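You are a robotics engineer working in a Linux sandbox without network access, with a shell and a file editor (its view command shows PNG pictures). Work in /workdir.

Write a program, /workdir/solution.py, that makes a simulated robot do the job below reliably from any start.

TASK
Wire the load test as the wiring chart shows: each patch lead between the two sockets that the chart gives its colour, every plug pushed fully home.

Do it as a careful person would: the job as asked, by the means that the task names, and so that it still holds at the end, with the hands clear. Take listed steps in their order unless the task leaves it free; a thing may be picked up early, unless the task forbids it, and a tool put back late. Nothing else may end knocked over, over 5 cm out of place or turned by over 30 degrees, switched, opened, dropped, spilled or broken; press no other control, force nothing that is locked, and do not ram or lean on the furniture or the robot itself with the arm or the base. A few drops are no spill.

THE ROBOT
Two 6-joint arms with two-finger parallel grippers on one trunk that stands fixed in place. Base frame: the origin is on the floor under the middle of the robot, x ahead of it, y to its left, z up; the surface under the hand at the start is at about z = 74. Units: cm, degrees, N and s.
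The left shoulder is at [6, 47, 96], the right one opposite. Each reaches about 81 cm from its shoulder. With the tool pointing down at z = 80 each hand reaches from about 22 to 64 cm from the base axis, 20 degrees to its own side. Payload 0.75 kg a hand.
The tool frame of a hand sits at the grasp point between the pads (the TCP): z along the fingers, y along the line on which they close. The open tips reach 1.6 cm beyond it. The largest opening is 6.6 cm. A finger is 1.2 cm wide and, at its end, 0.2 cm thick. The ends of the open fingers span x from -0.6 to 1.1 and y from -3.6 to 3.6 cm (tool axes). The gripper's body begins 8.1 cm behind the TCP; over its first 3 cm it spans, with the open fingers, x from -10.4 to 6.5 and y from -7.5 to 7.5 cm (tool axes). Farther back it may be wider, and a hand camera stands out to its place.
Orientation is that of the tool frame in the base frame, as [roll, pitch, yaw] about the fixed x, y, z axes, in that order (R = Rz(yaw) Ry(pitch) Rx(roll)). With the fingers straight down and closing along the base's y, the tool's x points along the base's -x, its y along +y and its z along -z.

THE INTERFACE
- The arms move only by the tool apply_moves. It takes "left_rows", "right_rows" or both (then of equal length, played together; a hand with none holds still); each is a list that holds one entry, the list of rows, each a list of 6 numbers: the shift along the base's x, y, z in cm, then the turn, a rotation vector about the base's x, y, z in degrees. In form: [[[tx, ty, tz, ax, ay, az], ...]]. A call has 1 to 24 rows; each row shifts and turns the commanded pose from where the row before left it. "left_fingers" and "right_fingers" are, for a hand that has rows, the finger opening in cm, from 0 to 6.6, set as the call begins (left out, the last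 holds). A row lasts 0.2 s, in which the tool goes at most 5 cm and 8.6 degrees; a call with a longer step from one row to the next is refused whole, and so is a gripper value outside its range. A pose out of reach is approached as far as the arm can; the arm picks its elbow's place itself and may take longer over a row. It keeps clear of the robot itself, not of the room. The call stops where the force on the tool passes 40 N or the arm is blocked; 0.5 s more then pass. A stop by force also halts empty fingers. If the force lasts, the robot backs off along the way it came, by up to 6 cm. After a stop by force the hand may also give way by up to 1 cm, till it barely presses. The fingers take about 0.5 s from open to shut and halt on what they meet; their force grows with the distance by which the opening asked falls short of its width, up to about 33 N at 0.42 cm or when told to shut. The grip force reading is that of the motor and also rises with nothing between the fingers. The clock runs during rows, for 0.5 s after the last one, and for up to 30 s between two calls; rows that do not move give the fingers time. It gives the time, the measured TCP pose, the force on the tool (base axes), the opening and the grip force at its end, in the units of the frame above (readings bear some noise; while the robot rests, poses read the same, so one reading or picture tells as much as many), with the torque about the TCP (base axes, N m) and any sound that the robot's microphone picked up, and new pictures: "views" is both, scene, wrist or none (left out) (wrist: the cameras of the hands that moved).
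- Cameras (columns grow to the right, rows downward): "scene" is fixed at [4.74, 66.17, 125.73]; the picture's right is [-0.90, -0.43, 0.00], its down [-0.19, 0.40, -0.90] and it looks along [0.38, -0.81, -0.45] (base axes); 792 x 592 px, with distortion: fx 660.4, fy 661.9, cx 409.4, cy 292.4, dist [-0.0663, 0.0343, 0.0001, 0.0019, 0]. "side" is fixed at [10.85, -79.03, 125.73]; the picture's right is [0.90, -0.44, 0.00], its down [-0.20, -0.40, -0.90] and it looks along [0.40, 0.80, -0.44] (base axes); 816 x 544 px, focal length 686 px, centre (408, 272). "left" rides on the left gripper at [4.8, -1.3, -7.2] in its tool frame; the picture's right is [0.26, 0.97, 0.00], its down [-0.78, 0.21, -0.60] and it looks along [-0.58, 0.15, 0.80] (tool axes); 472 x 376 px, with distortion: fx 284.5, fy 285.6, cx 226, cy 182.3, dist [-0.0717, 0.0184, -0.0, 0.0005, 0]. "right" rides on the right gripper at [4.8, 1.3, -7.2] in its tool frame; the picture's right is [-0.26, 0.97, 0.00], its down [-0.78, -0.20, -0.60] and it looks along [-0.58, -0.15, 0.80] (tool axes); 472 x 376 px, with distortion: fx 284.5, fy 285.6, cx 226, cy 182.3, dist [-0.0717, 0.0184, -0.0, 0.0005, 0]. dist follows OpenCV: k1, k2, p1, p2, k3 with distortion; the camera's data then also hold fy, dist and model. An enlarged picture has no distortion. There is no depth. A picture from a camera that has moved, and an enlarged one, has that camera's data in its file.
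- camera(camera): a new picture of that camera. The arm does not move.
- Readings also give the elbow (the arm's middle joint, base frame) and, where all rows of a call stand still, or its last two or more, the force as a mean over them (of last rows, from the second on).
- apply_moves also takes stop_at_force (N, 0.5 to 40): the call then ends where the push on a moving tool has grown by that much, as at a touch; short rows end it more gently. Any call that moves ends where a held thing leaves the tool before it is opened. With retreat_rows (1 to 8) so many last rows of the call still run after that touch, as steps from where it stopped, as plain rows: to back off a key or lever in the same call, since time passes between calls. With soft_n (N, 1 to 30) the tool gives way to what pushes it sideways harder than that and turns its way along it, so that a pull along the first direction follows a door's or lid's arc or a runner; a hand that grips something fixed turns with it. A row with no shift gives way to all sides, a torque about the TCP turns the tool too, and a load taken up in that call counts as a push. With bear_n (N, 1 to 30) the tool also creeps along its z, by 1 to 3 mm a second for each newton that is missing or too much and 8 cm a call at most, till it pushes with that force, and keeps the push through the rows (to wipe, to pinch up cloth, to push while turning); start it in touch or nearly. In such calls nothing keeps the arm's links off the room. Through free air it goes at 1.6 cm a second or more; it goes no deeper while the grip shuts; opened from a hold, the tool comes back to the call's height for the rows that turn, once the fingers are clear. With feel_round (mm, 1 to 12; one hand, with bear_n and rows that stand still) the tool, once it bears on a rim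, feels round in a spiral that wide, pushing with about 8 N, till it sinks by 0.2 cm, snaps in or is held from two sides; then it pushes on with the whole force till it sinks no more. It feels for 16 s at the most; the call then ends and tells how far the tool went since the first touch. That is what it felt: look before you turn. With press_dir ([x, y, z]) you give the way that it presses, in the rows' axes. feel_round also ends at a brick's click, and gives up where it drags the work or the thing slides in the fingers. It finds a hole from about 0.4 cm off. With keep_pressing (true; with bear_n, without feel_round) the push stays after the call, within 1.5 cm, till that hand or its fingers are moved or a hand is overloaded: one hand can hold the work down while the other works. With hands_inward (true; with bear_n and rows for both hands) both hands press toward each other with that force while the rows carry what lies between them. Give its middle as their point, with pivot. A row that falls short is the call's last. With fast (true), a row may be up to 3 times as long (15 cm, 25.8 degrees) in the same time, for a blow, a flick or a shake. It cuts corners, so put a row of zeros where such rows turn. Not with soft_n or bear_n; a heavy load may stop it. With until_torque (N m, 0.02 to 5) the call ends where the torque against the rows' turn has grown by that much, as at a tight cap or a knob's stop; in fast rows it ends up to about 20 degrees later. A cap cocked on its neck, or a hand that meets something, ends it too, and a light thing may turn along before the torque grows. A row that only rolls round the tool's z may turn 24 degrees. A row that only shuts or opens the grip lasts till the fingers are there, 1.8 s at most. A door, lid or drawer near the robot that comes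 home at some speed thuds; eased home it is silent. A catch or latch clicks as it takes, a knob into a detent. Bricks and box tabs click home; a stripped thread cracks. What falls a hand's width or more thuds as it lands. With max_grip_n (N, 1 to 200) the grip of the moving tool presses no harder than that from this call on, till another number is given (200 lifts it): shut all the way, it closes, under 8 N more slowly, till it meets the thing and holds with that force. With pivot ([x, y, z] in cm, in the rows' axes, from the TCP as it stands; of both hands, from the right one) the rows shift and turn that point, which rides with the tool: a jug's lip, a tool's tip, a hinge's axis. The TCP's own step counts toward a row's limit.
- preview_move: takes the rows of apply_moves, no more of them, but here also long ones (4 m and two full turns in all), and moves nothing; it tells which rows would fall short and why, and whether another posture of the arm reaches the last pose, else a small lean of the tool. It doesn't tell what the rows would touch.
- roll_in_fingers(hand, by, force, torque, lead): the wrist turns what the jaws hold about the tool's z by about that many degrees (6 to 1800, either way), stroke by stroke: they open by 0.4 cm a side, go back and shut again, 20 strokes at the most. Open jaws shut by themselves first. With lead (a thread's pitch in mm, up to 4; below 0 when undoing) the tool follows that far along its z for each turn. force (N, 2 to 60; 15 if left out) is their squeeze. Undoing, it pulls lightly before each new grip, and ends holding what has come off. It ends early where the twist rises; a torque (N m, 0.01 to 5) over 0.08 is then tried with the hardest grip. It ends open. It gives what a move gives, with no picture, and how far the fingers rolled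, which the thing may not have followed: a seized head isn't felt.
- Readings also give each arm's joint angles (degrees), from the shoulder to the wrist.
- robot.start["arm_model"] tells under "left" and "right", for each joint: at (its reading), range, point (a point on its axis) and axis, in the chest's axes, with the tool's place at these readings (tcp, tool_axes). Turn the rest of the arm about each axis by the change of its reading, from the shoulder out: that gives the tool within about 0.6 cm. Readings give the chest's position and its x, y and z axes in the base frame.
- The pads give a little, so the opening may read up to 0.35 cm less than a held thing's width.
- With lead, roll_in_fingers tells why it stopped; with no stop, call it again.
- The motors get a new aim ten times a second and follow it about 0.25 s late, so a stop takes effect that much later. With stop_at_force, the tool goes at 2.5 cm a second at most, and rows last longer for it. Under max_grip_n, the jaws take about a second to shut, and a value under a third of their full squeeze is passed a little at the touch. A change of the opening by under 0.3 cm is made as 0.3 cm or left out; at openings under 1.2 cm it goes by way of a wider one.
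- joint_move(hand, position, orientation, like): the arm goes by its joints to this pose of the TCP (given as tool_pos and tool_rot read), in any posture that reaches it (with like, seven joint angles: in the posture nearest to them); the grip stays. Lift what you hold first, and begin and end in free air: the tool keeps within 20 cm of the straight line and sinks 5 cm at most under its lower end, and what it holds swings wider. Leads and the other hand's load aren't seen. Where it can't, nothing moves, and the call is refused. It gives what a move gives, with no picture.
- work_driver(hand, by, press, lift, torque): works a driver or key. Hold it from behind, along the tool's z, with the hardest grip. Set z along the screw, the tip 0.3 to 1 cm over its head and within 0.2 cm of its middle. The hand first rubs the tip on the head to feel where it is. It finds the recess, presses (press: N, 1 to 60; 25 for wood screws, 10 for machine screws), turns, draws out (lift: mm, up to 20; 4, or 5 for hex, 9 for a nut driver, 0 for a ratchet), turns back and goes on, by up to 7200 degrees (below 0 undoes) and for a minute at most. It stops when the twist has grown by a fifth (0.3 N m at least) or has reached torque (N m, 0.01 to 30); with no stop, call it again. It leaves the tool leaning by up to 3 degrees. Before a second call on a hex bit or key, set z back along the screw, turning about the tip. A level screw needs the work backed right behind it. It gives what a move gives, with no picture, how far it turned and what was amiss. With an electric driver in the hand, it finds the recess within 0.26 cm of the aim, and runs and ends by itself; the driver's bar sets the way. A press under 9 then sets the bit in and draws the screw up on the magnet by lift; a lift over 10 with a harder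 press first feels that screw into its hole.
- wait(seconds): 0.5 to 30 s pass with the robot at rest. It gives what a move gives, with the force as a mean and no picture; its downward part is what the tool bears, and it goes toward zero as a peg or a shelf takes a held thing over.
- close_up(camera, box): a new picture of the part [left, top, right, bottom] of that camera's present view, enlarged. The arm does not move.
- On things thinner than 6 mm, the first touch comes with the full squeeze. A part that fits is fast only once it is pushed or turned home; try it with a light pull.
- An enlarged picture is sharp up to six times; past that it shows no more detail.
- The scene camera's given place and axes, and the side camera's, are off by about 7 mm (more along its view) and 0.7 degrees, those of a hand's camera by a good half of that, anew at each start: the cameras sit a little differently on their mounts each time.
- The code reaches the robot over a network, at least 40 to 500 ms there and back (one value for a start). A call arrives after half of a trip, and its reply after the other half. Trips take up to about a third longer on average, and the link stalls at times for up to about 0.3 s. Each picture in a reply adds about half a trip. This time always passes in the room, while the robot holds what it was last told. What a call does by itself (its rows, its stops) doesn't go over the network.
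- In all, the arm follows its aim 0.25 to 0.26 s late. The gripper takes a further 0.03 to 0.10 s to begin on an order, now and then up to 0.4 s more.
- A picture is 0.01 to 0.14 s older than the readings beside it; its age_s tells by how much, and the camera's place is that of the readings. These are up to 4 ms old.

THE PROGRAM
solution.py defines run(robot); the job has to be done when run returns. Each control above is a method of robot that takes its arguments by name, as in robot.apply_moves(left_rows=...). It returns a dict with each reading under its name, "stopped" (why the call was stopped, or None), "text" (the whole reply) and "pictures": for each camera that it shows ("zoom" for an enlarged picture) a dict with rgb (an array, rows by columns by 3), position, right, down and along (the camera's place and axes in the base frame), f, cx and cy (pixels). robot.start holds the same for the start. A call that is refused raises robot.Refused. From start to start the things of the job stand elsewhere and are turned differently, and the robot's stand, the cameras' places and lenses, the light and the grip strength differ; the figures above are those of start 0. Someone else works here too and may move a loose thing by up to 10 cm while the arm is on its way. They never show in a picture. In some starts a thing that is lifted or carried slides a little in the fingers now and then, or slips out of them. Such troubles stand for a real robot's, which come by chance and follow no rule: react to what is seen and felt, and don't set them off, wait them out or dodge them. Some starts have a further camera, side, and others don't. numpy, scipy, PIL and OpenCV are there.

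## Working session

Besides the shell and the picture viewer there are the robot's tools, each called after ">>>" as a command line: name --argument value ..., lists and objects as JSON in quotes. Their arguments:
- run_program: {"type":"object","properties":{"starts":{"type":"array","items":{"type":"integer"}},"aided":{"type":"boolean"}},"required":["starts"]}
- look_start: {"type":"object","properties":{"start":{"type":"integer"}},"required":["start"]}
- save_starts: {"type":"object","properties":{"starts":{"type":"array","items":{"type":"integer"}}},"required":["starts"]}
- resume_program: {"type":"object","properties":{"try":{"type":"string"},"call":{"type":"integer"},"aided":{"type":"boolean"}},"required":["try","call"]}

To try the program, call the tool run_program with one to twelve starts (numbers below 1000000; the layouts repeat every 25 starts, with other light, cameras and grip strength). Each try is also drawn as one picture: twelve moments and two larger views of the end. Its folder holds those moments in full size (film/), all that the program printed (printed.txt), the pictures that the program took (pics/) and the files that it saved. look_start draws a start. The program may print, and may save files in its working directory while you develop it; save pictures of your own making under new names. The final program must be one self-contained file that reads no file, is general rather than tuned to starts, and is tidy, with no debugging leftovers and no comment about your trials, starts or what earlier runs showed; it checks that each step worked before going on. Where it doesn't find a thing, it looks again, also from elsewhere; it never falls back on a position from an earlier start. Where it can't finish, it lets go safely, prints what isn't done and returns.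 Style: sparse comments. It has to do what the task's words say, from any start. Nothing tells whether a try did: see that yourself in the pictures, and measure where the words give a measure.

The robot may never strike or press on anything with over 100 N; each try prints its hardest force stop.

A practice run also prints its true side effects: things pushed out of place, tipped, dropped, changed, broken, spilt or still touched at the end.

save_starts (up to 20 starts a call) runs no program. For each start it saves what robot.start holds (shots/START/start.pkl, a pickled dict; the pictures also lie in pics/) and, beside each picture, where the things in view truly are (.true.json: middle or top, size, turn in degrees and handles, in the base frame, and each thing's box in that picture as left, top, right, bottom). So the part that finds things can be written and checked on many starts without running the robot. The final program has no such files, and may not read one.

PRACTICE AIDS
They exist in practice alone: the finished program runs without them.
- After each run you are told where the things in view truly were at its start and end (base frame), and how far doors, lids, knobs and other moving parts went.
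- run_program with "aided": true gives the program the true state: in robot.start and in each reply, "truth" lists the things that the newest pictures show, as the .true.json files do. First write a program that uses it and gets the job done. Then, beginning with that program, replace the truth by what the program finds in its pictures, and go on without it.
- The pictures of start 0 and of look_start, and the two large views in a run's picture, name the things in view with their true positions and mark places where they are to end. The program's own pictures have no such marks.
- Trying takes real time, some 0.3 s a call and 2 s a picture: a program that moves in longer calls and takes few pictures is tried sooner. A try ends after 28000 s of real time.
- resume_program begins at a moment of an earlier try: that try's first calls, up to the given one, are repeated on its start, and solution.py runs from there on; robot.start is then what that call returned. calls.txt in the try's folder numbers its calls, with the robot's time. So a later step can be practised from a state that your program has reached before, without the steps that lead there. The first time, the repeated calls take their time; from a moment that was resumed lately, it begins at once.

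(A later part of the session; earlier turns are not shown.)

```bash
cd /workdir; cat dev/p5_job.py
```

```text
SURE, LIKELY = 0.62, 0.52
SEATED_DEPTH = 1.68


def strain(arm, poses, panel):
    """What it costs to pass through these poses: near full stretch, a straight wrist or the instruments."""
    stretch, bend, sideways = np.transpose([arm.posture(*pose) for pose in poses])
    corners = np.vstack([pos + rot.apply(list(product((-10.4, 7), (-7.5, 7.5), [-8.1]))) for pos, rot in poses[:1]])
    if stretch.max() > 0.975 or ((corners[:, 0] > panel - 1) & (corners[:, 2] < TABLE + 11)).any():
        return np.inf
    return 30 * max(stretch.max() - 0.91, 0) + 0.3 * max(14 - np.hypot(np.maximum(bend, 0), sideways).min(), 0)


class Job:
    def __init__(self, robot):
        self.robot = robot
        self.arms = [Arm(robot, 'left'), Arm(robot, 'right')]
        self.sockets = self.wiring = self.panel = self.hole = None
        self.seated, self.loose = set(), set()
        self.lying = {colour: [] for colour in COLOURS}
        self.last_seen = {}
        self.failures, self.draws = Counter(), Counter()

    def note(self, tag, **data):
        pass

    def ends(self, colour):
        return [k for k, c in enumerate(self.wiring) if c == colour]

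    def free_sockets(self, colour):
        return [k for k in self.ends(colour) if k not in self.seated | self.loose]

    def park(self, arm):
        if not arm.parked:
            arm.move(([25, 42 * arm.side, 104], attitude()), fingers=OPEN, rest=0)
            arm.parked = True

    def use(self, arm):
        self.park(self.arms[arm is self.arms[0]])
        arm.parked = False
        return arm

    def look(self, arm, place, pitch, inward=0):
        self.use(arm).move((np.array(place, float), attitude(-inward * arm.side, pitch)), fingers=OPEN, rest=2, look=True)
        return arm.view()

    def survey(self):
        """Calibrate both hands' cameras on the row of sockets, and find the sockets with them."""
        views, tops = [arm.view() for arm in self.arms], []
        for arm in self.arms:
            s = arm.side
            views += [self.look(arm, place, 25) for place in ([29, 22 * s, 100], [38, 6 * s, 88], [29, 5 * s, 103])]
            tops += [self.look(arm, [29, y * s, 102], 0, 8) for y in (7, 24)]
            own = [v for v in views + tops if v.arm is arm]
            calibrate_fingers(arm, own)
            arm.wood = wood_colour(own[-2:])
        rings = [find_rings(view, PANEL) for view in views]
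        for arm, y, pitch in product(self.arms[::-1], (2, 12), (12, 30)):
            if SOCKETS not in map(len, rings):
                views.append(self.look(arm, [23, y * arm.side, 106], pitch))
                rings.append(find_rings(views[-1], PANEL))
        if SOCKETS not in map(len, rings):
            raise Failed('the sockets are not all seen')
        whole = list(map(len, rings)).index(SOCKETS)
        self.sockets = views[whole].hit(rings[whole], 0, PANEL)
        for least, doubt in ((5, 4), (2, 1)):
            sightings = [(v, p, match_row(v, p, self.sockets, doubt)) for v, p in zip(views, rings) if len(p) >= least]
            self.sockets = fit_rig(self.arms, [s for s in sightings if s[2] is not None], self.sockets)
            for view in views + tops:
                view.place()
        self.panel = self.sockets[:, 0].mean()
        self.read_wiring()
        for view in tops:
            self.search(view)

    def read_wiring(self):
        middle = self.sockets.mean(0)
        near, far = self.arms[::-1 if middle[1] < 2 else 1]
        for arm, x, inward in ((near, 25, 10), (near, 22, 16), (near, 22, 4), (far, 24, 10), (far, 22, 20)):
            y = arm.side * max(arm.side * middle[1], -2)
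            self.look(arm, [x, y, 94], 32, inward)
            view = arm.zoom(middle + [[17, 22, 18], [17, -22, 18], [13, 0, 6]], 8)
            self.wiring = read_chart(view, middle)
            self.note('chart', view=view, wiring=self.wiring)
            if self.wiring:
                return
        raise Failed('the chart cannot be read')

    def search(self, view, least=SURE):
        """Bring the list of lying plugs up to date with a picture taken with open fingers."""
        view.clear = view.arm.clear
        maps = colour_maps(view)
        right, left = self.sockets[[-1, 0], 1]
        low, high = (20, right - 14), (self.panel - 0.5, left + 14)
        for colour in COLOURS:
            count = len(self.free_sockets(colour))
            found = find_plugs(view, maps[colour] * view.clear, low, high) if count else []
            found = [p for p in found if p[0] > (least if right - 7 < p[2] < left + 7 else 0.82)]
            unseen = [p for p in self.lying[colour] if not in_sight(view, *p[1:])
                      and all(np.linalg.norm(p[1:3] - other[1:3]) > 2 for other in found)]
            self.lying[colour] = (found + unseen)[:count]
            if found:
                self.last_seen[colour] = np.mean([p[2] for p in found[:count]])
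        self.note('search', view=view, lying=self.lying)

    def missing(self, colour):
        return len(self.lying[colour]) < len(self.free_sockets(colour))

    def look_down(self, x, y):
        y = np.clip(y, self.sockets[-1, 1] - 5, self.sockets[0, 1] + 5)
        arm = min(self.arms, key=lambda arm: 12 * arm.parked - arm.side * y)
        reach = max(arm.side * y, 0.6 * (x - 29))
        return self.look(arm, [x, arm.side * reach, 102], 0, 8 + 2 * (reach - arm.side * y))

    def overlook(self, colour):
        """Look down on the table where this lead was, and farther afield while a plug of it is missing."""
        y = self.last_seen.get(colour, self.sockets[self.ends(colour), 1].mean())
        for shift, x, least in ((0, 27, SURE), (-14, 25, SURE), (14, 25, SURE), (0, 35, LIKELY), (-26, 27, LIKELY), (26, 27, LIKELY)):
            self.search(self.look_down(x, y + shift), least)
            if not self.missing(colour):
                return

    def loop(self, colour):
        """Points on the table along the loop that this lead makes once it is plugged in."""
        a, b = self.sockets[self.ends(colour), 1]
        u = np.sin(np.linspace(-np.pi / 2, np.pi / 2, 25))
        return np.c_[self.panel - 2 - np.sqrt(235 - (a - b) ** 2 / 4) * np.sqrt(1 - np.abs(u) ** 2.5), (a + b + (a - b) * u) / 2]

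    def covering(self, first, second):
        """How much the finished loop of one lead would hinder the plugs of another."""
        loop, cost = self.loop(first), 0
        low, high = loop[:, 1].min(), loop[:, 1].max()
        beyond = max(max(low - y, y - high, 0) for y in self.sockets[self.ends(second), 1])
        for plug in self.lying[second]:
            cost += (1.5 + 2 * ramp(plug[1], 39, 44)) * ramp(np.linalg.norm(loop - plug[1:3], axis=1).min(), 3.5, 1)
            cost += ramp(min(plug[2] - low, high - plug[2]), -2, 1) * ramp(plug[1], 32, 38) * (0.3 + 0.15 * beyond)
        return cost

    def next_lead(self):
        """A lead that is begun is finished first; else the order is taken in which finished loops hinder least."""
        left = [c for c in COLOURS if self.free_sockets(c)]
        costs = {(a, b): self.covering(a, b) for a, b in permutations(left, 2)}

        def cost(order):
            return (sum(costs[a, b] for k, a in enumerate(order) for b in order[k + 1:])
                    + 12 * len(self.free_sockets(order[0])) + 8 * max(self.failures[order[0]] - 2, 0))

        return min(permutations(left), key=cost)[0]

    def insertion(self, arm, socket, pitch):
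        """Cost and roll of the easiest pose at the socket."""
        home = self.sockets[socket] + [-2, 0, 1.4]
        return min((strain(arm, [(home, attitude(0, pitch, roll))], self.panel) + 0.003 * roll ** 2, roll)
                   for roll in -arm.side * np.arange(0, 31, 5))

    def grasps(self, arm, plug, pitch, goal, roll_there, turns):
        """Cost and grip of each way to take the plug up and carry it to the goal."""
        for roll, turn in product(-arm.side * np.array([0, 5, 10]), turns):
            place, rot = grasp_pose(arm, plug, (pitch, roll, turn))
            yaw = (plug[3] + turn + 180) % 360 - 180
            poses = [(place, rot)] + [(place + t * (goal - place) + 5 * Z,
                                       attitude((1 - t) * yaw, pitch, roll + t * (roll_there - roll))) for t in (0, 0.3, 0.6)]
            if abs(yaw) < 105:
                yield (strain(arm, poses, self.panel) + 0.01 * roll ** 2 + 0.06 * (25 - pitch) + 0.1 * min(abs(turn), 40),
                       (pitch, roll, turn))

    def awkward(self, colour, plug, socket):
        """What speaks against beginning the lead with this plug and socket."""
        cost = 0.1 * abs(plug[2] - self.sockets[socket, 1])
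        for partner in self.lying[colour]:
            if partner is not plug and len(self.free_sockets(colour)) == 2:
                way = 1 if socket == self.ends(colour)[0] else -1
                cost += 6 * (way * (plug[2] - partner[2]) < 0) + 0.8 * max(way * (partner[2] - self.sockets[socket, 1]) + 3.5, 0)
        return cost + 4 * self.failures[colour, tuple(np.round(plug[1:3] / 3))]

    def choose(self, colour):
        """The best (plug, arm, grip, socket, roll there); the socket is None if the plug has to be moved first."""
        options = []
        for plug, socket, arm in product(self.lying[colour], self.free_sockets(colour), self.arms):
            awkward = self.awkward(colour, plug, socket) + 0.3 * arm.parked
            for pitch in (25, 20, 15):
                there, roll = self.insertion(arm, socket, pitch)
                if np.isfinite(there):
                    options += [(awkward + there + cost, plug, arm, grip, socket, roll) for cost, grip in self.grasps(
                        arm, plug, pitch, self.sockets[socket] - [6, 0, 2], roll, (0, -12, 12, -24, 24))]
            for pitch, turns in ((25, (0, -24, 24)), (10, (0, -24, 24)), (0, (0, 180))):
                options += [(awkward + 9 + cost, plug, arm, grip, None, 0) for cost, grip in self.grasps(
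                    arm, plug, pitch, np.array([38, arm.side, TABLE + 2]), 0, turns)]
        cost, *best = min(options, key=lambda option: option[0], default=[np.inf])
        if not np.isfinite(cost):
            raise Hindered(f'no {colour} plug is within reach')
        return best

    def examine(self, arm, colour, plug):
        """A close look from above, just before the plug is taken; returns the picture and the plug's place."""
        y = max(arm.side * plug[2], min(plug[1] - 47, 1))
        view = self.look(arm, [plug[1] - 5, arm.side * y, TABLE + 14], 15, 8 + 3 * (y - arm.side * plug[2]))
        view.clear = arm.clear
        found = find_plugs(view, colour_maps(view)[colour] * view.clear, plug[1:3] - 4, plug[1:3] + 4)
        found = [p for p in found if p[0] > LIKELY and np.linalg.norm(p[1:3] - plug[1:3]) < 1.5
                 and heading(p[3]) @ heading(plug[3]) > 0.94]
        self.note('examine', view=view, colour=colour, plug=plug, found=found)
        if not found:
            self.lying[colour] = [p for p in self.lying[colour] if p is not plug]
            self.search(view)
            raise (Moved if plug[0] > SURE else Hindered)(f'the {colour} plug is not where it was')
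        return view, found[0]

    def pick(self, arm, colour, plug, grip):
        view, plug = self.examine(arm, colour, plug)
        cost, along, left, right = way_down(view, colour, plug, grip, self.panel)
        plugged = [c for c in COLOURS if c != colour and len(self.free_sockets(c)) < 2]
        self.note('way', cost=cost, along=along, left=left, right=right, spanned=spanned(view, plug, plugged))
        if cost + 1.5 * (plug[1] > 39 and spanned(view, plug, plugged)) > 1.6 + 0.6 * self.draws[colour]:
            raise Hindered(f'other leads lie too near the {colour} plug')
        opening, height = left + right, touch_height(*grip[:2], left + right)
        sideways = heading(plug[3] + grip[2] + 90)

        def above(along, lift):
            place, rot = grasp_pose(arm, plug, grip, opening)
            return place + along * heading(plug[3]) + (left - right) / 2 * sideways + lift * Z, rot

        place, rot = above(along, 7)
        arm.move((place + [min(self.panel - 6 - place[0], 0), 0, 2], rot), above(along, 4), above(along, 1.8),
                 step=2.5, rest=2, fingers=opening, look=True)
        for _ in range(3):
            plug = plug + offset_seen(arm.view(), colour, plug) * (abs(along) < 2.2)
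            miss = (above(along, 0)[0] - arm.pos) @ sideways
            self.note('hover', view=arm.view(), colour=colour, plug=plug, miss=miss)
            if abs(miss) < min(left, right) - 0.8:
                break
            arm.move(above(along, 3.5), above(along, 1.8), step=1.5, rest=2, look=True)
        gap = lower(arm, height)
        if gap > 0.55:
            raise Hindered(f'something is in the way of the {colour} plug')
        for _ in range(3):
            slide = (above(0, 0)[0] - arm.pos) @ heading(plug[3])
            if abs(slide) < 0.45:
                break
            arm.move((arm.pos + (slide - 0.2 * np.sign(slide)) * heading(plug[3]), arm.rot), step=0.7, rest=2, look=True)
            plug = plug + offset_seen(arm.view(), colour, plug)
            self.note('slid', view=arm.view(), colour=colour, plug=plug, slide=slide)
        for _ in range(2):
            press = 0.3 + np.clip(arm.pos[2] - arm.table - height, 0, 0.6)
            arm.move((arm.pos - press * Z, arm.rot), step=0.3, fingers=opening)
            arm.grip(0)
            self.note('grip', arm=arm, colour=colour, gap=gap, press=press)
            if 0.99 < arm.width < 1.25:
                break
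        self.lying[colour] = [p for p in self.lying[colour] if np.linalg.norm(p[1:3] - plug[1:3]) > 2]
        if not arm.holds():
            raise Failed(f'the {colour} plug is not in the fingers')
        back = arm.pos - 2 * heading(plug[3]) + 1.2 * Z
        return [(back, arm.rot), (np.array([min(back[0], self.panel - 6), back[1], TABLE + 9]), arm.rot)]

    def aim(self, arm, socket, pitch):
        """The held plug's tip and axis from a close picture, which also corrects the hole's place if it shows enough of it."""
        if not arm.holds():
            raise Failed('the plug has slipped out of the fingers')
        frame = arm.rot * attitude(0, pitch).inv()
        view = arm.zoom(np.array([arm.pos + frame.apply([-2.4, 0, -1.5]), self.sockets[socket] + 0.9 * Z]), 12)
        mask_near_finger(view)
        centre, axis, seen = find_held(view, pitch)
        guess, reach = (self.sockets[socket], 1.3) if self.hole is None else (self.hole, 0.5)
        hole, size, share = find_hole(view, np.r_[self.sockets[socket, 0] + arm.panel_error, guess[1:]], reach)
        ahead = frame.inv().apply(centre - view.tcp)[0]
        self.note('aim', view=view, socket=socket, pitch=pitch, miss=hole - centre - PIN_TIP * axis, axis=np.degrees(axis[1:]), seen=seen, size=size, share=share, ahead=ahead)
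        if seen < max(0.6 - 0.04 * self.failures[self.wiring[socket]], 0.45) or not -0.3 < ahead < 1.7:
            raise Failed('the plug sits badly in the fingers')
        if share > 0.3:
            self.hole = view.pos + (hole - view.pos) / size ** 0.4
        return centre + PIN_TIP * axis, axis

    def line_up(self, arm, socket, pitch, offset):
        """Bring the pin square in front of the hole; returns what is left between them."""
        for _ in range(7):
            tip, axis = self.aim(arm, socket, pitch)
            if self.hole is None:
                arm.move((arm.pos + [-0.3, -0.7 * arm.side, 0], arm.rot), rest=2)
                continue
            miss = self.hole + offset - tip
            if 0.6 < miss[0] < 1.6 and np.hypot(*miss[1:]) < 0.25 * miss[0] and axis[0] > np.cos(np.radians(2.5)):
                return miss
            turn = Rot.from_rotvec(np.cross(axis, X) * (axis[0] < np.cos(np.radians(1.2))))
            goal, rot = self.hole + offset - [0.9, 0, 0.07] + turn.apply(arm.pos - tip), turn * arm.rot
            arm.move((goal - 2 * X, rot), (goal, rot), step=1.0, rest=2)
            if np.linalg.norm(goal - arm.pos) > 2:
                raise Failed('the lead is caught')
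        raise Failed('the pin cannot be lined up')

    def enter(self, arm, socket, pitch):
        """Put the pin into the hole under a light push; returns the hand's x where the pin is at the panel."""
        self.hole = None
        # The push drifts inward and down, so the pin starts a little outward and high.
        for outward, up in ((0.06, 0.11), (0.14, 0.18), (0.04, 0.22), (0.16, 0.06), (0, 0)):
            miss = self.line_up(arm, socket, pitch, np.array([0, outward * arm.side, up]))
            touch, arm.snapped = arm.pos + miss, False
            for place in np.linspace(arm.pos, touch - 0.35 * X, 3)[1:]:
                arm.move((place, arm.rot), step=0.25, rest=2)
            self.note('fed', arm=arm, left=touch - arm.pos, miss=miss)
            arm.bear(6 * X, advance=touch[0] - arm.pos[0] + 0.45)
            if 0.15 < arm.pos[0] - touch[0] < 0.7:
                arm.bear(10 * X)
            if 0.35 < arm.pos[0] - touch[0] < 0.6:
                arm.bear(12 * X - 3 * Z, 12 * X + 3 * Z, 12 * X)
            depth = arm.pos[0] - touch[0]
            if depth > 0.6:
                return touch[0]
            self.note('missed', depth=depth)
            if depth < 0.3:
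                arm.panel_error += 0.6 * max(depth - 0.04, -0.4)
            arm.bear(0 * X)
            arm.move((arm.pos - X, arm.rot), (arm.pos - 2 * X, arm.rot), step=1.1, rest=2)
        raise Failed('the pin does not find the hole')

    def push_home(self, arm, reached):
        """Push harder, at last with a wiggle against jamming, till the plug snaps in; returns the last push."""
        push, limit = 0, reached + 1.7
        for load, side in ((10, 0), (14, 0), (18, 0), (20, 5 * Z), (20, 4 * Y), (24, 8 * Z), (24, 6 * Y)):
            if arm.snapped or arm.reply['stopped'] or np.linalg.norm(arm.force) > 33 or arm.pos[0] > limit:
                break
            advance = max(arm.pos[0] - reached, 0)
            push, reached = load, reached + advance
            arm.bear(*(push * X + way * side for way in ((-1, 1, 0) if np.any(side) else [0])), advance=advance)
        if arm.snapped and not arm.reply['stopped']:
            arm.bear(min(push, 18) * X, advance=np.clip(arm.pos[0] - reached, 0, 0.6))
        self.note('pushed', load=push, heard=arm.snapped)
        arm.bear(0 * X)
        return push

    def insert(self, arm, path, socket, pitch, roll):
        rot = attitude(0, pitch, roll)
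        before = self.sockets[socket] - (PIN_TIP + GRIP_BEHIND + 2.7) * X + attitude(0, 0, roll).apply([0, -0.4 * arm.side, -1.4])
        arm.move(*path, (before + [-1, 0, 4], rot), (before - X, rot), (before, rot), step=2.5, rest=2)
        panel = self.enter(arm, socket, pitch)
        if self.push_home(arm, panel + 0.5) <= 20 and arm.snapped:
            arm.panel_error += 0.8 * np.clip(arm.pos[0] - panel - SEATED_DEPTH, -0.3, 0.4)
        (self.seated if arm.snapped else self.loose).add(socket)

    def inspect(self, sockets):
        """Look at neighbouring sockets and note which hold a plug, and which of these are home."""
        places = self.sockets[sockets]
        arm = self.arms[int(places[:, 1].mean() < 0)]
        self.look(arm, places.mean(0) + [-11, 0, 9], 20, 8)
        view = arm.zoom(np.vstack([places + Z, places - 4.5 * X]), 25)
        for socket in sockets:
            hole, gap, clear = find_seated(view, self.sockets[socket] + arm.panel_error * X)
            self.note('inspect', view=view, socket=socket, gap=gap, clear=clear)
            self.seated.discard(socket), self.loose.discard(socket)
            if clear > 0.45:
                (self.seated if gap < min(0.12 * self.failures[socket], 0.35) else self.loose).add(socket)
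        return arm, hole - (PIN_ROOT + gap) * X

    def finish(self, socket):
        """Take a fresh, deep hold of a plug that hangs in its socket and push it home."""
        arm, middle = self.inspect([socket])
        if socket not in self.loose:
            return
        _, roll, pitch = min(self.insertion(arm, socket, pitch) + (pitch,) for pitch in (25, 20, 15))
        rot = attitude(0, pitch, roll)
        place, up = middle + attitude(0, 0, roll).apply([0.7, 0, -0.9]), -rot.apply(Z)
        arm.move((place + 5 * up + 2 * Z, rot), (place + 3 * up, rot), (place, rot), step=1.5, rest=2, fingers=2.4)
        arm.grip(0)
        arm.snapped = False
        self.failures[socket] += 1
        if arm.holds():
            self.push_home(arm, arm.pos[0])
        if arm.snapped:
            self.loose.remove(socket)
            self.seated.add(socket)
        elif arm.holds() and self.failures[socket] % 3 == 0:
            self.loose.remove(socket)
            self.withdraw(arm, pitch)
        self.release(arm)

    def free_spot(self, y):
        """A place near y on the table that is clear of loops and plugs."""
        loops = [self.loop(c) for c in COLOURS if not self.free_sockets(c)]
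        taken = np.vstack([np.zeros((1, 2))] + loops + [p[1:3] for plugs in self.lying.values() for p in plugs])
        spots = np.array(list(product((33, 36, 39, 42), y + np.arange(-5, 6))))
        room = np.linalg.norm(spots[:, None] - taken, axis=2).min(1)
        return spots[(np.minimum(room, 4) - 0.1 * np.abs(spots - [39, y]).sum(1)).argmax()]

    def put_down(self, arm, path, spot, pitch, yaw=0):
        rot, height = attitude(yaw, pitch), touch_height(pitch, 0, 1.2)
        arm.move(*path, (np.r_[spot, TABLE + 9], rot), (np.r_[spot, arm.table + height + 1.5], rot), step=2.5)
        arm.send([[0, 0, -0.15, 0, 0, 0]] * 9, stop_at_force=6)

    def withdraw(self, arm, pitch):
        back = arm.pos - 3.5 * X
        spot = self.free_spot(arm.side * max(arm.side * back[1], 3))
        self.put_down(arm, [(back, arm.rot), (back + 3 * Z, arm.rot)], spot, pitch)

    def release(self, arm):
        arm.grip(2.4)
        up = -arm.rot.apply(Z)
        arm.move((arm.pos + 4 * up, arm.rot), (arm.pos + 4 * up + [-3, 0, 7], arm.rot), step=2.5, rest=0)

    def let_go(self):
        """Lay down what a hand still holds, and lift that hand clear."""
        for arm in self.arms:
            if 0.6 < arm.width < 1.6 and arm.pos[2] > arm.table + 3:
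                self.withdraw(arm, np.degrees(np.arccos(-arm.rot.apply(Z)[2])))
            if arm.pos[2] < arm.table + 11:
                self.release(arm)

    def draw_out(self, colour):
        """Straddle a lead's cable where it lies free and draw it along the table, so that its plugs come into the open."""
        self.draws[colour] += 1
        right, left = self.sockets[[-1, 0], 1]
        y, ways = self.last_seen.get(colour, self.sockets[self.ends(colour), 1].mean()), []
        plugged = [k for k in self.ends(colour) if k in self.seated]
        for shift in (0, -12, 12, -26, 26):
            view = self.look_down(26, y + shift)
            view.clear = view.arm.clear
            for merit, place, yaw, goal in ways_to_draw(view, colour, (25, right - 4), (self.panel - 8, left + 4), self.sockets[plugged]):
                for arm in self.arms:
                    poses = [(p + 1.6 * Z, attitude(yaw)) for p in (place, goal)]
                    tried = self.failures[colour, tuple(np.round(place[:2] / 3))]
                    ways.append((merit - 0.2 * strain(arm, poses, self.panel) - 0.1 * arm.parked - 0.4 * tried, arm, place, yaw, goal))
            merit, *way = max(ways, key=lambda way: way[0], default=[-np.inf])
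            self.note('draw', view=view, merit=merit, way=way)
            if merit > 1.9 - 0.02 * abs(shift):
                break
        if merit < 0.5:
            raise Failed(f'the {colour} lead cannot be drawn out')
        arm, place, yaw, goal = way
        rot, height = attitude(yaw), touch_height(0, 0)
        self.failures[colour, tuple(np.round(place[:2] / 3))] += 1
        self.use(arm).move((place + 12 * Z, rot), (place + (height + 4) * Z, rot), (place + (height + 1.6) * Z, rot), step=2.5, rest=2, fingers=2)
        if lower(arm, height) > 0.55:
            raise Failed(f'something is in the way of the {colour} lead')
        # A plugged lead runs loosely through the fingers, which end crosswise so that its free end stays on the table.
        turn = np.copysign(90, yaw if abs(yaw) > 25 else place[1] - (left + right) / 2) - yaw if plugged else 0
        arm.grip(1 if plugged else 0)
        for part in (0.3, 0.65, 1):
            level = min(arm.pos[2], arm.table + height) - 0.2 if plugged else arm.table + height + 0.8
            arm.move((np.r_[(place + part * (goal - place))[:2], level], attitude(yaw + part * turn)), step=1)
        self.lying[colour], self.last_seen[colour] = [], (y + goal[1]) / 2
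        self.release(arm)
        if plugged:
            self.inspect(plugged)

    def plug_in(self, colour):
        if self.missing(colour) and self.draws[colour] <= self.failures[colour]:
            raise Hindered(f'a {colour} plug is not to be seen')
        plug, arm, grip, socket, roll = self.choose(colour)
        self.note('wire', colour=colour, plug=plug, socket=socket, arm=arm, grip=[int(g) for g in grip], roll=int(roll))
        self.failures[colour, tuple(np.round(plug[1:3] / 3))] += 1
        partner = [p[2] for p in self.lying[colour] if p is not plug]
        path = self.pick(arm, colour, plug, grip)
        self.lying[colour] = []
        if socket is None:
            yaw = np.clip((plug[3] + 360) % 360 - 180 - 100 * np.sign(plug[3]), -100, 100) if grip[2] == 180 else 0
            self.last_seen[colour] = 0
            self.put_down(arm, path, self.free_spot(4 * arm.side), grip[0], yaw)
        else:
            self.last_seen[colour] = np.mean([self.sockets[socket, 1]] + 3 * partner)
            self.insert(arm, path, socket, grip[0], roll)
        self.release(arm)

    def step(self):
        """Do the next thing: push a loose plug home, look for a plug, plug one in, or draw its lead into the open."""
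        if self.loose:
            return self.finish(min(self.loose, key=self.failures.__getitem__))
        colour = self.next_lead()
        if self.missing(colour):
            self.overlook(colour)
            if not self.missing(colour):
                return
        try:
            self.plug_in(colour)
        except Failed as trouble:
            self.note('trouble', text=str(trouble))
            print('Trying again:', trouble)
            self.failures[colour] += 0.3 if isinstance(trouble, Moved) else 1
            self.let_go()
            if isinstance(trouble, Hindered):
                self.draw_out(colour)

    def wire(self):
        for _ in range(70):
            self.note('state', job=self)
            try:
                self.step()
                if len(self.seated) == SOCKETS:
                    for first in range(0, SOCKETS, 2):
                        self.inspect([first, first + 1])
            except Exception as trouble:
                self.note('trouble', text=repr(trouble), error=trouble)
                print('Trying again:', trouble)
                self.let_go()
            if len(self.seated) == SOCKETS:
                return


def run(robot):
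    job = Job(robot)
    try:
        job.survey()
        job.wire()
    except Exception as trouble:
        print('Stopped:', trouble)
    job.let_go()
    for arm in job.arms:
        job.park(arm)
    undone = sorted(set(range(SOCKETS)) - job.seated)
    if not job.wiring:
        print('Not done: no lead is plugged in.')
    elif undone:
        print('Not done:', ', '.join(f'{job.wiring[k]} plug in socket {k + 1} from the left' for k in undone))
    else:
        print('All leads are wired as the chart shows.')
```

```bash
cd /workdir; cat dev/p2_plugs.py dev/p3_held.py dev/p4_hand.py; cat dev/wrap_full.py dev/wrap_resume.py
```

```text
LYING_OUTLINE = ([(a, BARREL_R, angle) for angle in (0, 180) for a in np.linspace(-1.2, 1.2, 6)]
                 + [(SHOULDER, BARREL_R, angle) for angle in (25, 40, 55, 125, 140, 155)]
                 + [(a, r, angle) for a, r in ((-2.0, 0.33), (-2.4, 0.26), (-3.0, 0.2)) for angle in (0, 180)])


def ramp(x, low, high):
    return np.clip((x - low) / (high - low), 0, 1)


def wood_colour(views):
    """The table's colour, which serves as this camera's white balance."""
    pixels = np.concatenate([v.rgb[:80:2, ::2].reshape(-1, 3) for v in views]).astype(np.float32)
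    return np.median(pixels[(pixels[:, 0] > 1.08 * pixels[:, 2]) & (pixels[:, 0] < 2.2 * pixels[:, 2])], 0)


def colour_maps(view):
    """For each lead colour, how well each pixel matches it, from 0 to 1."""
    relative = cv2.GaussianBlur(view.rgb.astype(np.float32), (0, 0), 0.7) / view.arm.wood
    r, g, b = np.log(relative + 0.05).transpose(2, 0, 1)
    maps = {'red': ramp(r - g, 0.2, 0.65),
            'yellow': ramp(np.minimum(r, g) - b, 0.25, 0.65) * ramp(r - g, 0.5, 0.3),
            'green': ramp(g - r, 0.2, 0.65) * ramp(g - b, -0.25, -0.05),
            'blue': ramp(b - g, 0.2, 0.55) * ramp(g - r, 0.05, 0.25)}
    level = relative.mean(2)
    distance = (view.pos[2] - TABLE) / max(-view.axes[2, 2], 0.8)
    size = int(2.4 * view.f[0] / distance) | 1
    around = cv2.morphologyEx(level, cv2.MORPH_CLOSE, np.ones((size, size), np.uint8))
    shade = level / (np.minimum(around, 1.1) + 0.02) - 0.7 * np.clip(b - r, -0.15, 0.35)
    maps['black'] = ramp(shade, 0.66, 0.38) * (1 - np.max(list(maps.values()), 0))
    return maps


def outline(view, centre, axis, parts):
    """Points and outward normals on the outlines of many plugs.

    Each row of parts gives a place along the axis, the radius there, and the angle round the rim
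    from the left flank (0) over the far side (90) to the right flank (180).
    """
    centre, axis = centre[:, None], axis[:, None]
    along, radius, angle = np.array(parts, float).T[..., None]
    sight = unit(centre + along * axis - view.pos)
    side, slant = unit(np.cross(axis, sight)), (axis * sight).sum(-1, keepdims=True)
    far, ahead = np.cross(side, axis) * np.sign(slant), unit(axis - slant * sight)
    c, s = np.cos(np.radians(angle)), np.sin(np.radians(angle))
    return centre + along * axis + radius * (c * side - s * far), unit((np.abs(slant) + 0.01) * c * side + s * ahead)


def lying_score(view, likeness, trials, probe):
    """How well plugs at (x, y, yaw) on the table explain the colour map."""
    centre = np.c_[trials[:, :2], np.full(len(trials), view.arm.table + BARREL_R)]
    axis = heading(trials[:, 2])
    points, normals = outline(view, centre, axis, LYING_OUTLINE)
    edge = view.sample(likeness, points - normals * min(probe, 0.2)) - view.sample(likeness, points + normals * probe)
    left, right, front, tail = edge.reshape(len(trials), 4, -1).mean(2).T
    core = view.sample(likeness, centre[:, None] + np.array([-1, 0, 1, -2.1, -3.2, 2.7, 3.9])[:, None] * axis[:, None])
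    return 0.4 * np.minimum(left, right) + 0.2 * front + 0.15 * tail + core @ [0.04, 0.04, 0.04, 0.07, 0.06, -0.05, -0.08]


def in_sight(view, x, y, yaw):
    """Whether a plug lying there would be wholly in the picture and clear of the open fingers."""
    along, side = heading(yaw), heading(yaw + 90)
    points = [np.array([x, y, view.arm.table + BARREL_R]) + a * along + s * side
              for a, s in ((-3, 0), (-1.5, 0.7), (-1.5, -0.7), (1.8, 0.7), (1.8, -0.7))]
    return view.sample(view.clear, np.array([points])).min() > 0.5


def find_plugs(view, likeness, low, high):
    """Plugs of one colour that lie on the table between two corners, as (score, x, y, yaw), best first."""
    scale = 5
    grid = plane_grid(np.r_[low, view.arm.table + BARREL_R], X, Y, *np.subtract(high, low), scale)
    top = view.sample(likeness, grid)
    thick = cv2.GaussianBlur(top, (0, 0), 0.4 * scale) - 0.6 * cv2.GaussianBlur(top, (0, 0), 1.6 * scale)
    spots = sorted(peaks(thick, 0.3, 7), key=lambda p: -thick[tuple(p)])[:14]
    around = np.array(list(product(np.linspace(-1, 1, 7), np.linspace(-1, 1, 7), range(0, 360, 12))))
    found = []
    for j, i in spots:
        trials = around + np.r_[grid[j, i, :2], 0]
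        values = lying_score(view, likeness, trials, 0.3)
        if values.max() > 0.3:
            best, value = climb(lambda t, s: lying_score(view, likeness, t, 0.12 + 0.15 * s),
                                trials[values.argmax()], [0.15, 0.15, 4])
            found.append(np.r_[value, best[:2], (best[2] + 180) % 360 - 180])
    kept = []
    for plug in sorted(found, key=lambda p: -p[0]):
        if plug[0] > 0.3 and in_sight(view, *plug[1:]) and all(np.linalg.norm(plug[1:3] - other[1:3]) > 1.1 for other in kept):
            kept.append(plug)
    return kept


HELD_OUTLINE = np.array(
    [(a, BARREL_R, 0) for a in np.linspace(-1.2, 1.2, 9)] + [(a, BARREL_R, 180) for a in (-1.2, -1.0, -0.8, -0.6)]
    + [(SHOULDER, BARREL_R, angle) for angle in range(20, 135, 12)]
    + [(a, r, angle) for a, r in ((-1.5, 0.49), (-2.4, 0.26)) for angle in (-15, -30, 195, 210)]
    + [(a, 0.4 + 0.155 * (a + 1.5), angle) for a in (-1.95, -2.15, -2.35) for angle in (0, 180)]
    + [(a, PIN_R, angle) for a in (2.35, 2.6, 2.85) for angle in (0, 180)]
    + [(2.9, PIN_R, angle) for angle in (35, 60, 90, 120, 145)])


def tones(view, blur):
    """Brightness and two hues on a scale on which equal steps are about equally telling."""
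    r, g, b = np.log(cv2.GaussianBlur(view.rgb.astype(np.float32), (0, 0), blur) + 12).transpose(2, 0, 1)
    return np.dstack([(r + g + b) / 3, 1.5 * (r - g), 0.75 * (r + g) - 1.5 * b])


def find_edges(view, image, points, normals, reach):
    """How far along its normal the strongest edge lies from each point, and how strong it is."""
    offsets = np.linspace(-1.4 * reach, 1.4 * reach, 29)
    profile = view.sample(image, points[:, None] + normals[:, None] * offsets[:, None]).reshape(len(points), 29, -1)
    slope = np.linalg.norm(profile[:, 6:] - profile[:, :-6], axis=2)
    peak = slope.argmax(1)[:, None]
    weight = np.maximum(slope - 0.6 * slope.max(1, keepdims=True), 0) * (np.abs(np.arange(23) - peak) < 6) + 1e-9
    return weight @ offsets[3:-3] / weight.sum(1), slope.max(1)


def mask_near_finger(view):
    """Mark what the finger on the camera's side hides while it holds a plug."""
    corners = view.tcp + view.rot.apply(np.array([[0.6, 0.59, 1.6], [1.43, 1.15, -4], [1.5, 4, -2]]) * [1, -view.arm.side, 1])
    cv2.fillPoly(view.clear, [view.project(corners).astype(np.int32)], 0)
    view.clear = cv2.GaussianBlur(view.clear, (0, 0), 4)


def find_held(view, pitch):
    """Middle and axis of the plug in the fingers, and the share of its outline that was seen."""
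    frame = view.rot * attitude(0, pitch).inv()
    nominal = view.tcp + frame.apply([0.4, 0, -1.4])
    ways = np.array([frame.apply(X), frame.apply(Y), unit(nominal - view.pos)])
    parts = HELD_OUTLINE * [1, 1, view.arm.side] + [0, 0, 90 - 90 * view.arm.side]
    pin, shoulder = parts[:, 0] > PIN_ROOT, parts[:, 0] == SHOULDER
    spread = np.array([0.8, 0.15, 0.5, 0.8, 7])

    def pose(p):
        return nominal + p[:, :3] @ ways, frame.apply(unit(np.c_[np.ones(len(p)), np.tan(np.radians(p[:, 3:]))]))

    def score(trials, shrink):
        points, normals = outline(view, *pose(trials), parts)
        probe = normals * (0.025 + 0.035 * shrink)
        inner = view.sample(soft, points - probe)
        step = np.linalg.norm(view.sample(soft, points + probe) - inner, axis=2)
        unlike = np.linalg.norm(inner[:, pin] - inner[:, shoulder].mean(1, keepdims=True), axis=2)
        step[:, pin] *= ramp(unlike, 0.15, 0.5)
        return ((step / (step + 0.15) - 0.5) * view.sample(view.clear, points)).mean(1) - 0.004 * ((trials / spread) ** 2).sum(1)

    def refine(p):
        for reach in (0.07, 0.05):
            points, normals = (a[0] for a in outline(view, *pose(p[None]), parts))
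            offset, strength = find_edges(view, sharp, points, normals, reach)
            visible = view.sample(view.clear, points[None])[0] + 1e-6
            target, weight = view.project(points + normals * offset[:, None]), visible * strength / (strength + 0.1)
            across = unit(view.project(points + normals * 0.01) - view.project(points))

            def misfit(p):
                miss = ((view.project(outline(view, *pose(p[None]), parts)[0][0]) - target) * across).sum(1)
                return np.r_[miss * weight * 1000 / view.f[0], p / spread]

            fit = least_squares(misfit, p, loss='cauchy', x_scale=spread, ftol=1e-4)
            p = fit.x
        return p[None], np.average((np.abs(fit.fun[:-5]) < 1.5) & (strength > 0.05), weights=visible)

    soft, sharp = tones(view, 1.8), tones(view, 1.2)
    fits = []
    for depth in (-1, -0.5, 0, 0.5, 1):
        trials = np.array(list(product(np.arange(-1.4, 1.5, 0.1), np.linspace(-0.24, 0.24, 9), [depth], [0], range(-20, 21, 4))))
        start = trials[score(trials, 1).argmax()]
        fits += [refine(start), refine(climb(score, start, [0.05, 0.02, 0.12, 0.5, 1.5], [0.6])[0])]
    p, seen = max(fits, key=lambda fit: fit[1] + 2 * score(fit[0], 0.4)[0])
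    centre, axis = pose(p)
    return centre[0], axis[0], seen


def find_hole(view, socket, reach=1.3):
    """Middle of the socket's ring on the panel's plane, its apparent size, and the share of it that was seen."""
    angles = np.radians(np.arange(0, 360, 6))
    spokes = np.c_[0 * angles, np.cos(angles), np.sin(angles)]
    level = tones(view, 1.2)[..., 0].copy()

    def fall(centres, radius, probe):
        inner, outer = (view.sample(level, centres[:, None] + spokes * (radius + d)) for d in (-probe, probe))
        return np.tanh((inner - outer) / 0.4) * view.sample(view.clear, centres[:, None] + spokes * radius)

    steps = np.arange(-reach, reach + 0.01, 0.05)
    centres = socket + np.array(list(product([0], steps, steps)))
    votes = np.maximum(fall(centres, RING_R, 0.08), 0).mean(1) + 0.5 * np.maximum(-fall(centres, HOLE_R, 0.08), 0).mean(1)
    centre, size = centres[votes.argmax()], 1.0
    radii, normals = np.repeat([RING_R, HOLE_R], len(spokes)), np.tile(spokes, (2, 1))
    for window in (0.09, 0.06):
        offset = find_edges(view, level, centre + normals * size * radii[:, None], normals, window)[0]
        clear = np.r_[fall(centre[None], size * RING_R, 0.08)[0], -fall(centre[None], size * HOLE_R, 0.08)[0]] > 0.6
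        points = centre + normals * (size * radii + offset)[:, None]

        def misfit(p):
            miss = np.linalg.norm(points[:, 1:] - p[:2], axis=1) - p[2] * radii - p[3] * (radii < RING_R)
            return np.r_[miss[clear] / 0.012, (p[2] - 1) / 0.03, p[3] / 0.02]

        fit = least_squares(misfit, np.r_[centre[1:], size, 0], loss='cauchy')
        centre, size = np.r_[socket[0], fit.x[:2]], fit.x[2]
    return centre, size, (np.abs(fit.fun[:-2]) < 2).sum() / len(radii)


SEATED_OUTLINE = np.array(
    [(a, BARREL_R, angle) for a in np.linspace(-1.1, 1.1, 5) for angle in (0, 180)]
    + [(SHOULDER, BARREL_R, angle) for angle in range(30, 151, 15)]
    + [(a, r, angle) for a, r in ((-1.5, 0.49), (-2.4, 0.26)) for angle in (-15, -30, 195, 210)]
    + [(a, 0.4 + 0.155 * (a + 1.5), angle) for a in (-1.95, -2.15, -2.35) for angle in (0, 180)])


def find_seated(view, socket):
    """The hole, how far a plug in it stands out from home, and how clearly a plug is there."""
    hole, image = find_hole(view, socket, 0.7)[0], tones(view, 1.5)

    def score(trials, shrink):
        axis = unit(np.c_[np.ones(len(trials)), np.tan(np.radians(trials[:, 1:3]))])
        centre = hole + trials[:, 3:] * Y - (PIN_ROOT + trials[:, :1]) * axis
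        points, normals = outline(view, centre, axis, SEATED_OUTLINE)
        probe = normals * (0.04 + 0.04 * shrink)
        step = np.linalg.norm(view.sample(image, points + probe) - view.sample(image, points - probe), axis=2)
        return (step / (step + 0.15)).mean(1) - 0.01 * ((trials[:, 1:] / [4, 4, 0.06]) ** 2).sum(1)

    trials = np.array(list(product(np.arange(-0.3, 1.5, 0.08), range(-8, 9, 2), range(-2, 11, 3), [0])))
    best, value = climb(score, trials[score(trials, 1).argmax()], [0.05, 1, 1.5, 0.03], (1, 0.4))
    return hole, best[0], value
GRIP_BEHIND = 0.45


def touch_height(pitch, roll, opening=2.6):
    """Height of the TCP when the fingertips meet the table."""
    pitch, roll = np.radians([pitch, roll])
    return (1.6 * np.cos(pitch) + 0.85 * np.sin(pitch)) * np.cos(roll) + opening / 2 * abs(np.sin(roll))


def grasp_pose(arm, plug, grip, opening=2.6):
    """Pose of the hand with its tips on the table beside the plug; grip is (pitch, roll, turn from the plug's heading)."""
    pitch, roll, turn = grip
    yaw, height = (plug[3] + turn + 180) % 360 - 180, touch_height(pitch, roll, opening)
    behind = GRIP_BEHIND * heading(plug[3]) - (25 - pitch) / 50 * heading(yaw)
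    aside = (height - BARREL_R) * np.tan(np.radians(roll)) * heading(yaw - 90)
    return np.r_[plug[1:3], arm.table + height] - behind + aside, attitude(yaw, pitch, roll)


def spanned(view, plug, colours):
    """Whether a cable of one of these colours runs over the plug's barrel or right beside it."""
    maps = colour_maps(view)
    steps = np.array(list(product(np.linspace(-1.6, 1.2, 15), np.linspace(-0.9, 0.9, 10))))
    points = np.r_[plug[1:3], view.arm.table + 1] + steps @ heading(np.array([plug[3], plug[3] + 90]))
    return any(view.sample(maps[c] * view.clear, points[None]).mean() > 0.07 for c in colours)


def way_down(view, colour, plug, grip, panel):
    """Where along the plug the fingertips can best come down among the other leads: (cost, along, left gap, right gap)."""
    maps = colour_maps(view)
    ends = np.r_[plug[1:3], view.arm.table + BARREL_R] + np.outer([-1.5, 1.3], heading(plug[3]))
    cv2.line(maps[colour], *view.project(ends).astype(int).tolist(), 0, int(1.6 * view.f[0] / np.linalg.norm(ends[0] - view.pos)))
    clutter = np.max(list(maps.values()), 0) * view.clear
    foreign = np.max([m for c, m in maps.items() if c != colour], 0) * view.clear
    forward, left = heading(plug[3] + grip[2]), heading(plug[3] + grip[2] + 90)
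    sole = np.linspace(-0.4, 1.5, 9)[:, None, None] * forward
    options = []
    for along in np.arange(-4, 3.1, 0.5):
        centre = np.r_[plug[1:3], view.arm.table + 0.5] + (along - GRIP_BEHIND) * heading(plug[3])
        if along > 0 and centre[0] > panel - 3:
            continue
        cost, gaps = 0.25 * abs(along), []
        for side in (left, -left):
            def cost_of(gap):
                under = view.sample(clutter, centre + sole + np.array([gap - 0.15, gap + 0.1, gap + 0.4])[:, None] * side)
                within = view.sample(foreign, centre + sole + np.linspace(0, gap, 5)[:, None] * side)
                return 3 * np.sort(under.ravel())[-3:].mean() + 3 * within.mean() + 0.8 * (1.3 - gap)

            gaps.append(min((1.3, 1.1, 0.95), key=cost_of))
            cost += cost_of(gaps[-1])
        options.append((cost, along, *gaps))
    return min(options)


def lower(arm, height):
    """Down until the fingertips touch; says whether they got to the table."""
    for push in (4, 6, 9):
        before = arm.pos[2]
        arm.send([[0, 0, -0.15, 0, 0, 0]] * 24, stop_at_force=push)
        above = arm.pos[2] - arm.table - height
        if above < (0.25 if arm.touched else -0.3) or (push > 4 and above < 0.7 and before - arm.pos[2] < 0.12):
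            break
    if above < (0.3 if arm.touched else 0.7):
        arm.table, arm.touched = arm.table + above * (0.5 if arm.touched else 1), True
        return 0.0
    return above


def offset_seen(view, colour, plug):
    """How far the plug between the open fingers is from where it was thought to be."""
    likeness = colour_maps(view)[colour]
    best, score = climb(lambda t, s: lying_score(view, likeness, t, 0.12 + 0.15 * s), plug[1:], [0.3, 0.3, 4])
    return np.r_[0, best - plug[1:]] * (score > 0.6)


def ways_to_draw(view, colour, low, high, anchors):
    """Where the fingertips can straddle a lead's cable and draw it aside: (merit, place, yaw, goal)."""
    maps = {c: m * view.clear for c, m in colour_maps(view).items()}
    clutter = np.max(list(maps.values()) + [1 - view.clear], 0)
    foreign = np.max([m for c, m in maps.items() if c != colour], 0)
    grid = plane_grid(np.r_[low, view.arm.table + 0.2], X, Y, *np.subtract(high, low), 5)
    cable = grid[tuple(peaks(cv2.GaussianBlur(view.sample(maps[colour], grid), (0, 0), 0.8), 0.35, 3)[:400].T)]
    yaws, ways, found = np.arange(-90, 90, 10), np.arange(0, 360, 15), []

    def around(image, place, yaw, alongs, asides):
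        steps = np.array(list(product(alongs, asides)))
        return view.sample(image, place + steps[:, :1] * heading(yaw)[:, None] + steps[:, 1:] * heading(yaw + 90)[:, None])

    for place, length in product(cable, (4, 6, 8, 11)):
        line = around(maps[colour], place, yaws, np.linspace(-1, 1, 7), [0]).mean(1)
        beside = around(clutter, place, yaws, np.linspace(-0.9, 0.9, 7), [-1.3, -1, -0.7, 0.7, 1, 1.3])
        merits = 2 * ramp(line, 0.2, 0.7) - 1 - np.sort(beside)[:, -4:].mean(1) + 0.3 * np.abs(heading(yaws)[:, 1]) * (line > 0.6)
        goals = place + length * heading(ways)
        crossed = np.sort(around(foreign, place, ways, np.arange(1, length + 1, 0.2), [-1, 0, 1]))[:, -6:].mean(1)
        gains = 0.06 * np.linalg.norm(goals[:, None] - cable, axis=2).min(1) + 0.05 * (high[0] - goals[:, 0]) - 1.5 * crossed
        gains -= 9 * ((goals[:, :2] < low) | (goals[:, :2] > high)).any(1)
        for anchor in anchors:
            gains -= 9 * (np.linalg.norm(goals - anchor, axis=1) > 24)
        if merits.max() > 0.2:
            found.append((merits.max() + gains.max(), place, yaws[merits.argmax()], goals[gains.argmax()]))
    return found
import sys; sys.path.insert(0,'/workdir/dev')
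import full,rec
class Dev(full.Job):
    note=rec.note
    def __init__(s,robot): super().__init__(robot); robot.job=s
def run(robot):
    R=rec.Rec(robot); full.Job=Dev; full.print=lambda *a: None if a[0].startswith('Trying') else print(*a)
    try: full.run(R)
    finally: print({k:v for k,v in R.job.failures.items() if type(k)!=tuple},dict(R.job.draws)); rec.save(R)
import sys,traceback; sys.path.insert(0,'/workdir/dev')
from full import *
import rec
class Dev(Job):
    note=rec.note
CASES={('018_start2',21):'blue',('017_start1',174):'black',('017_start1',367):'black',('017_start2',205):'blue',('017_start3',358):'blue',('017_start4',204):'blue'}
def run(robot):
    R,j,case=rec.restore(robot,Dev,CASES); c=CASES[case]
    try:
        for a in j.arms: a.panel_error=.35
        j.draw_out(c); j.overlook(c)
        for _ in range(3):
            if j.free_sockets(c) or j.loose: j.step()
    except Exception as e: R.say(traceback.format_exc()); print(repr(e))
    finally: print(len(j.seated),{k:v for k,v in j.failures.items() if type(k)==str},R.n); rec.save(R)
```

```bash
cd /workdir; cat dev/nv.py dev/sm.py dev/build.py dev/final.py; ls runs | tail -30; du -sh runs; df -h . | tail -1
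```

```text
import sys; sys.path.insert(0,'/workdir/dev')
import pickle,glob,cv2,numpy as np
from full import *
from mont import montage
np.set_printoptions(precision=2,suppress=True,linewidth=170)
_c={}
def load(d):
    if d not in _c: _c[d]=pickle.load(open(f'/workdir/runs/{d}/notes.pkl','rb'))
    return _c[d]
def notes(pat,*tags):
    out=[]
    for p in sorted(glob.glob(f'/workdir/runs/{pat}/notes.pkl')):
        d=p.split('/')[-2]
        for n in load(d):
            if not tags or n['tag'] in tags:
                n['run']=d; n['id']=f"{d[:3]}s{d[9:]}#{n['n']}"
                if 'view' in n and n['view'].clear is None: n['view'].clear=np.ones(n['view'].rgb.shape[:2],np.float32)
                out.append(n)
    return out
def bgr(v,gamma=1.0,k=1):
    im=v.rgb[...,::-1].copy()
    if gamma!=1: im=(255*(im/255.)**gamma).astype(np.uint8)
    if k!=1: im=cv2.resize(im,None,fx=k,fy=k,interpolation=cv2.INTER_CUBIC)
    return im
def dots(im,uv,col=(255,0,255),r=1,k=1):
    for u in np.reshape(uv,(-1,2)): cv2.circle(im,tuple(np.round(((u+.5)*k-.5)*16).astype(int)),r*16,col,-1,cv2.LINE_AA,4)
def show(ims,cols,size=None,labels=None,f='a'): cv2.imwrite(f'/workdir/v/{f}.png',montage([i[::-1,::-1].copy() for i in ims],cols,size,labels))
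if __name__=='__main__':
    N=[n for n in notes(sys.argv[1]) if 'view' in n and (n['tag'] in sys.argv[2].split(',') or str(n['n']) in sys.argv[2].split(','))]
    a,b=(map(int,sys.argv[5].split(':')) if len(sys.argv)>5 else (0,99)); N=N[a:b]
    w=int(sys.argv[4]); show([bgr(n['view'],.8) for n in N],int(sys.argv[3]),(w,int(w*376/472)),[n['id'][3:]+n['tag'] for n in N])
import sys; sys.path.insert(0,'/workdir/dev')
import nv
from nv import *
only='-a' not in sys.argv
for run in sorted(r for p in sys.argv[1:] for r in glob.glob('/workdir/runs/'+p)):
    d=run.split('/')[-1]; L=[]; s=''; bad=False; ok=0; aims=0
    for n in notes(d)+[dict(tag='state',n=0)]:
        t=n['tag']
        if t=='state':
            if s and (bad or not only): L.append(s)
            elif 'P' in s: ok+=1
            s=''; bad=False; n0=n['n']; aims=0; continue
        if t in('search','chart') : continue
        if not s: s='%d'%n0
        if t=='wire': s+=' %s(%.1f %.0f,%.0f,%.0f) s%s %s %s'%(n['colour'][:3],*n['plug'],n['socket'],n['arm'].name[0],','.join(map(str,n['grip']+[n['roll']])))
        if t=='way' and (n['cost']>.5 or n['spanned']): s+=' way%.1f/%.1f%s'%(n['cost'],n['along'],'S'*n['spanned'])
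        if t=='grip' and not .99<n['arm'].width<1.1: s+=' w%.2f'%n['arm'].width
        if t=='aim': s+=' a'+('%.0f'%(100*n['seen']) if n['seen']<.65 else '')+('h%.0f'%(100*n['share']) if n['share']<.4 else '')+('>%.1f'%n['ahead'] if not -.1<n['ahead']<1.4 else '')
        if t=='missed': s+=' miss%.2f'%n['depth']; bad=True
        if t=='pushed': s+=' P%d%s'%(n['load'],'+-'[not n['heard']]); bad|=not n['heard']
        if t=='trouble': s+=' !!'+n['text'].replace('the ','').replace(' plug','')[:44]; bad=True
        if t=='draw': s+=' D%.1f'%n['merit']+('(%.0f,%.0f>%.0f,%.0f)'%(*n['way'][1][:2],*n['way'][3][:2]) if n['way'] else ''); bad=True
        if t=='inspect' and (n['gap']>-.0 or n['clear']<.55): s+=' I%d:%.2f,%.2f'%(n['socket'],n['gap'],n['clear']); bad=True
    print('==',d,'clean',ok); print('\n'.join(L)); nv._c.clear()
import glob,sys
def source(): return '\n\n\n'.join(open(f).read().strip('\n') for f in sorted(glob.glob('/workdir/dev/p[0-9]_*.py')))+'\n'
if __name__=='__main__':
    open(sys.argv[1] if len(sys.argv)>1 else '/workdir/dev/full.py','w').write(source())
import re,sys
sys.path.insert(0,'/workdir/dev')
import build
s=build.source()
s=s.replace("    def note(self, tag, **data):\n        pass\n\n","")
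s=re.sub(r"^ *self\.note\(.*\)\n","",s,flags=re.M)
open(sys.argv[1] if len(sys.argv)>1 else '/workdir/solution.py','w').write(s)
017_start2
017_start3
017_start4
017_start5
017_start7
018_start2
019_start2
020_start1
021_start0
021_start10
021_start11
021_start12
021_start8
021_start9
022_start13
022_start14
022_start15
022_start16
022_start17
022_start18
023_start119
024_start101
024_start102
024_start103
024_start120
024_start121
024_start122
024_start123
024_start124
024_start219
4.9G	runs
/dev/vda        252G  6.7G   75G   9% /
```

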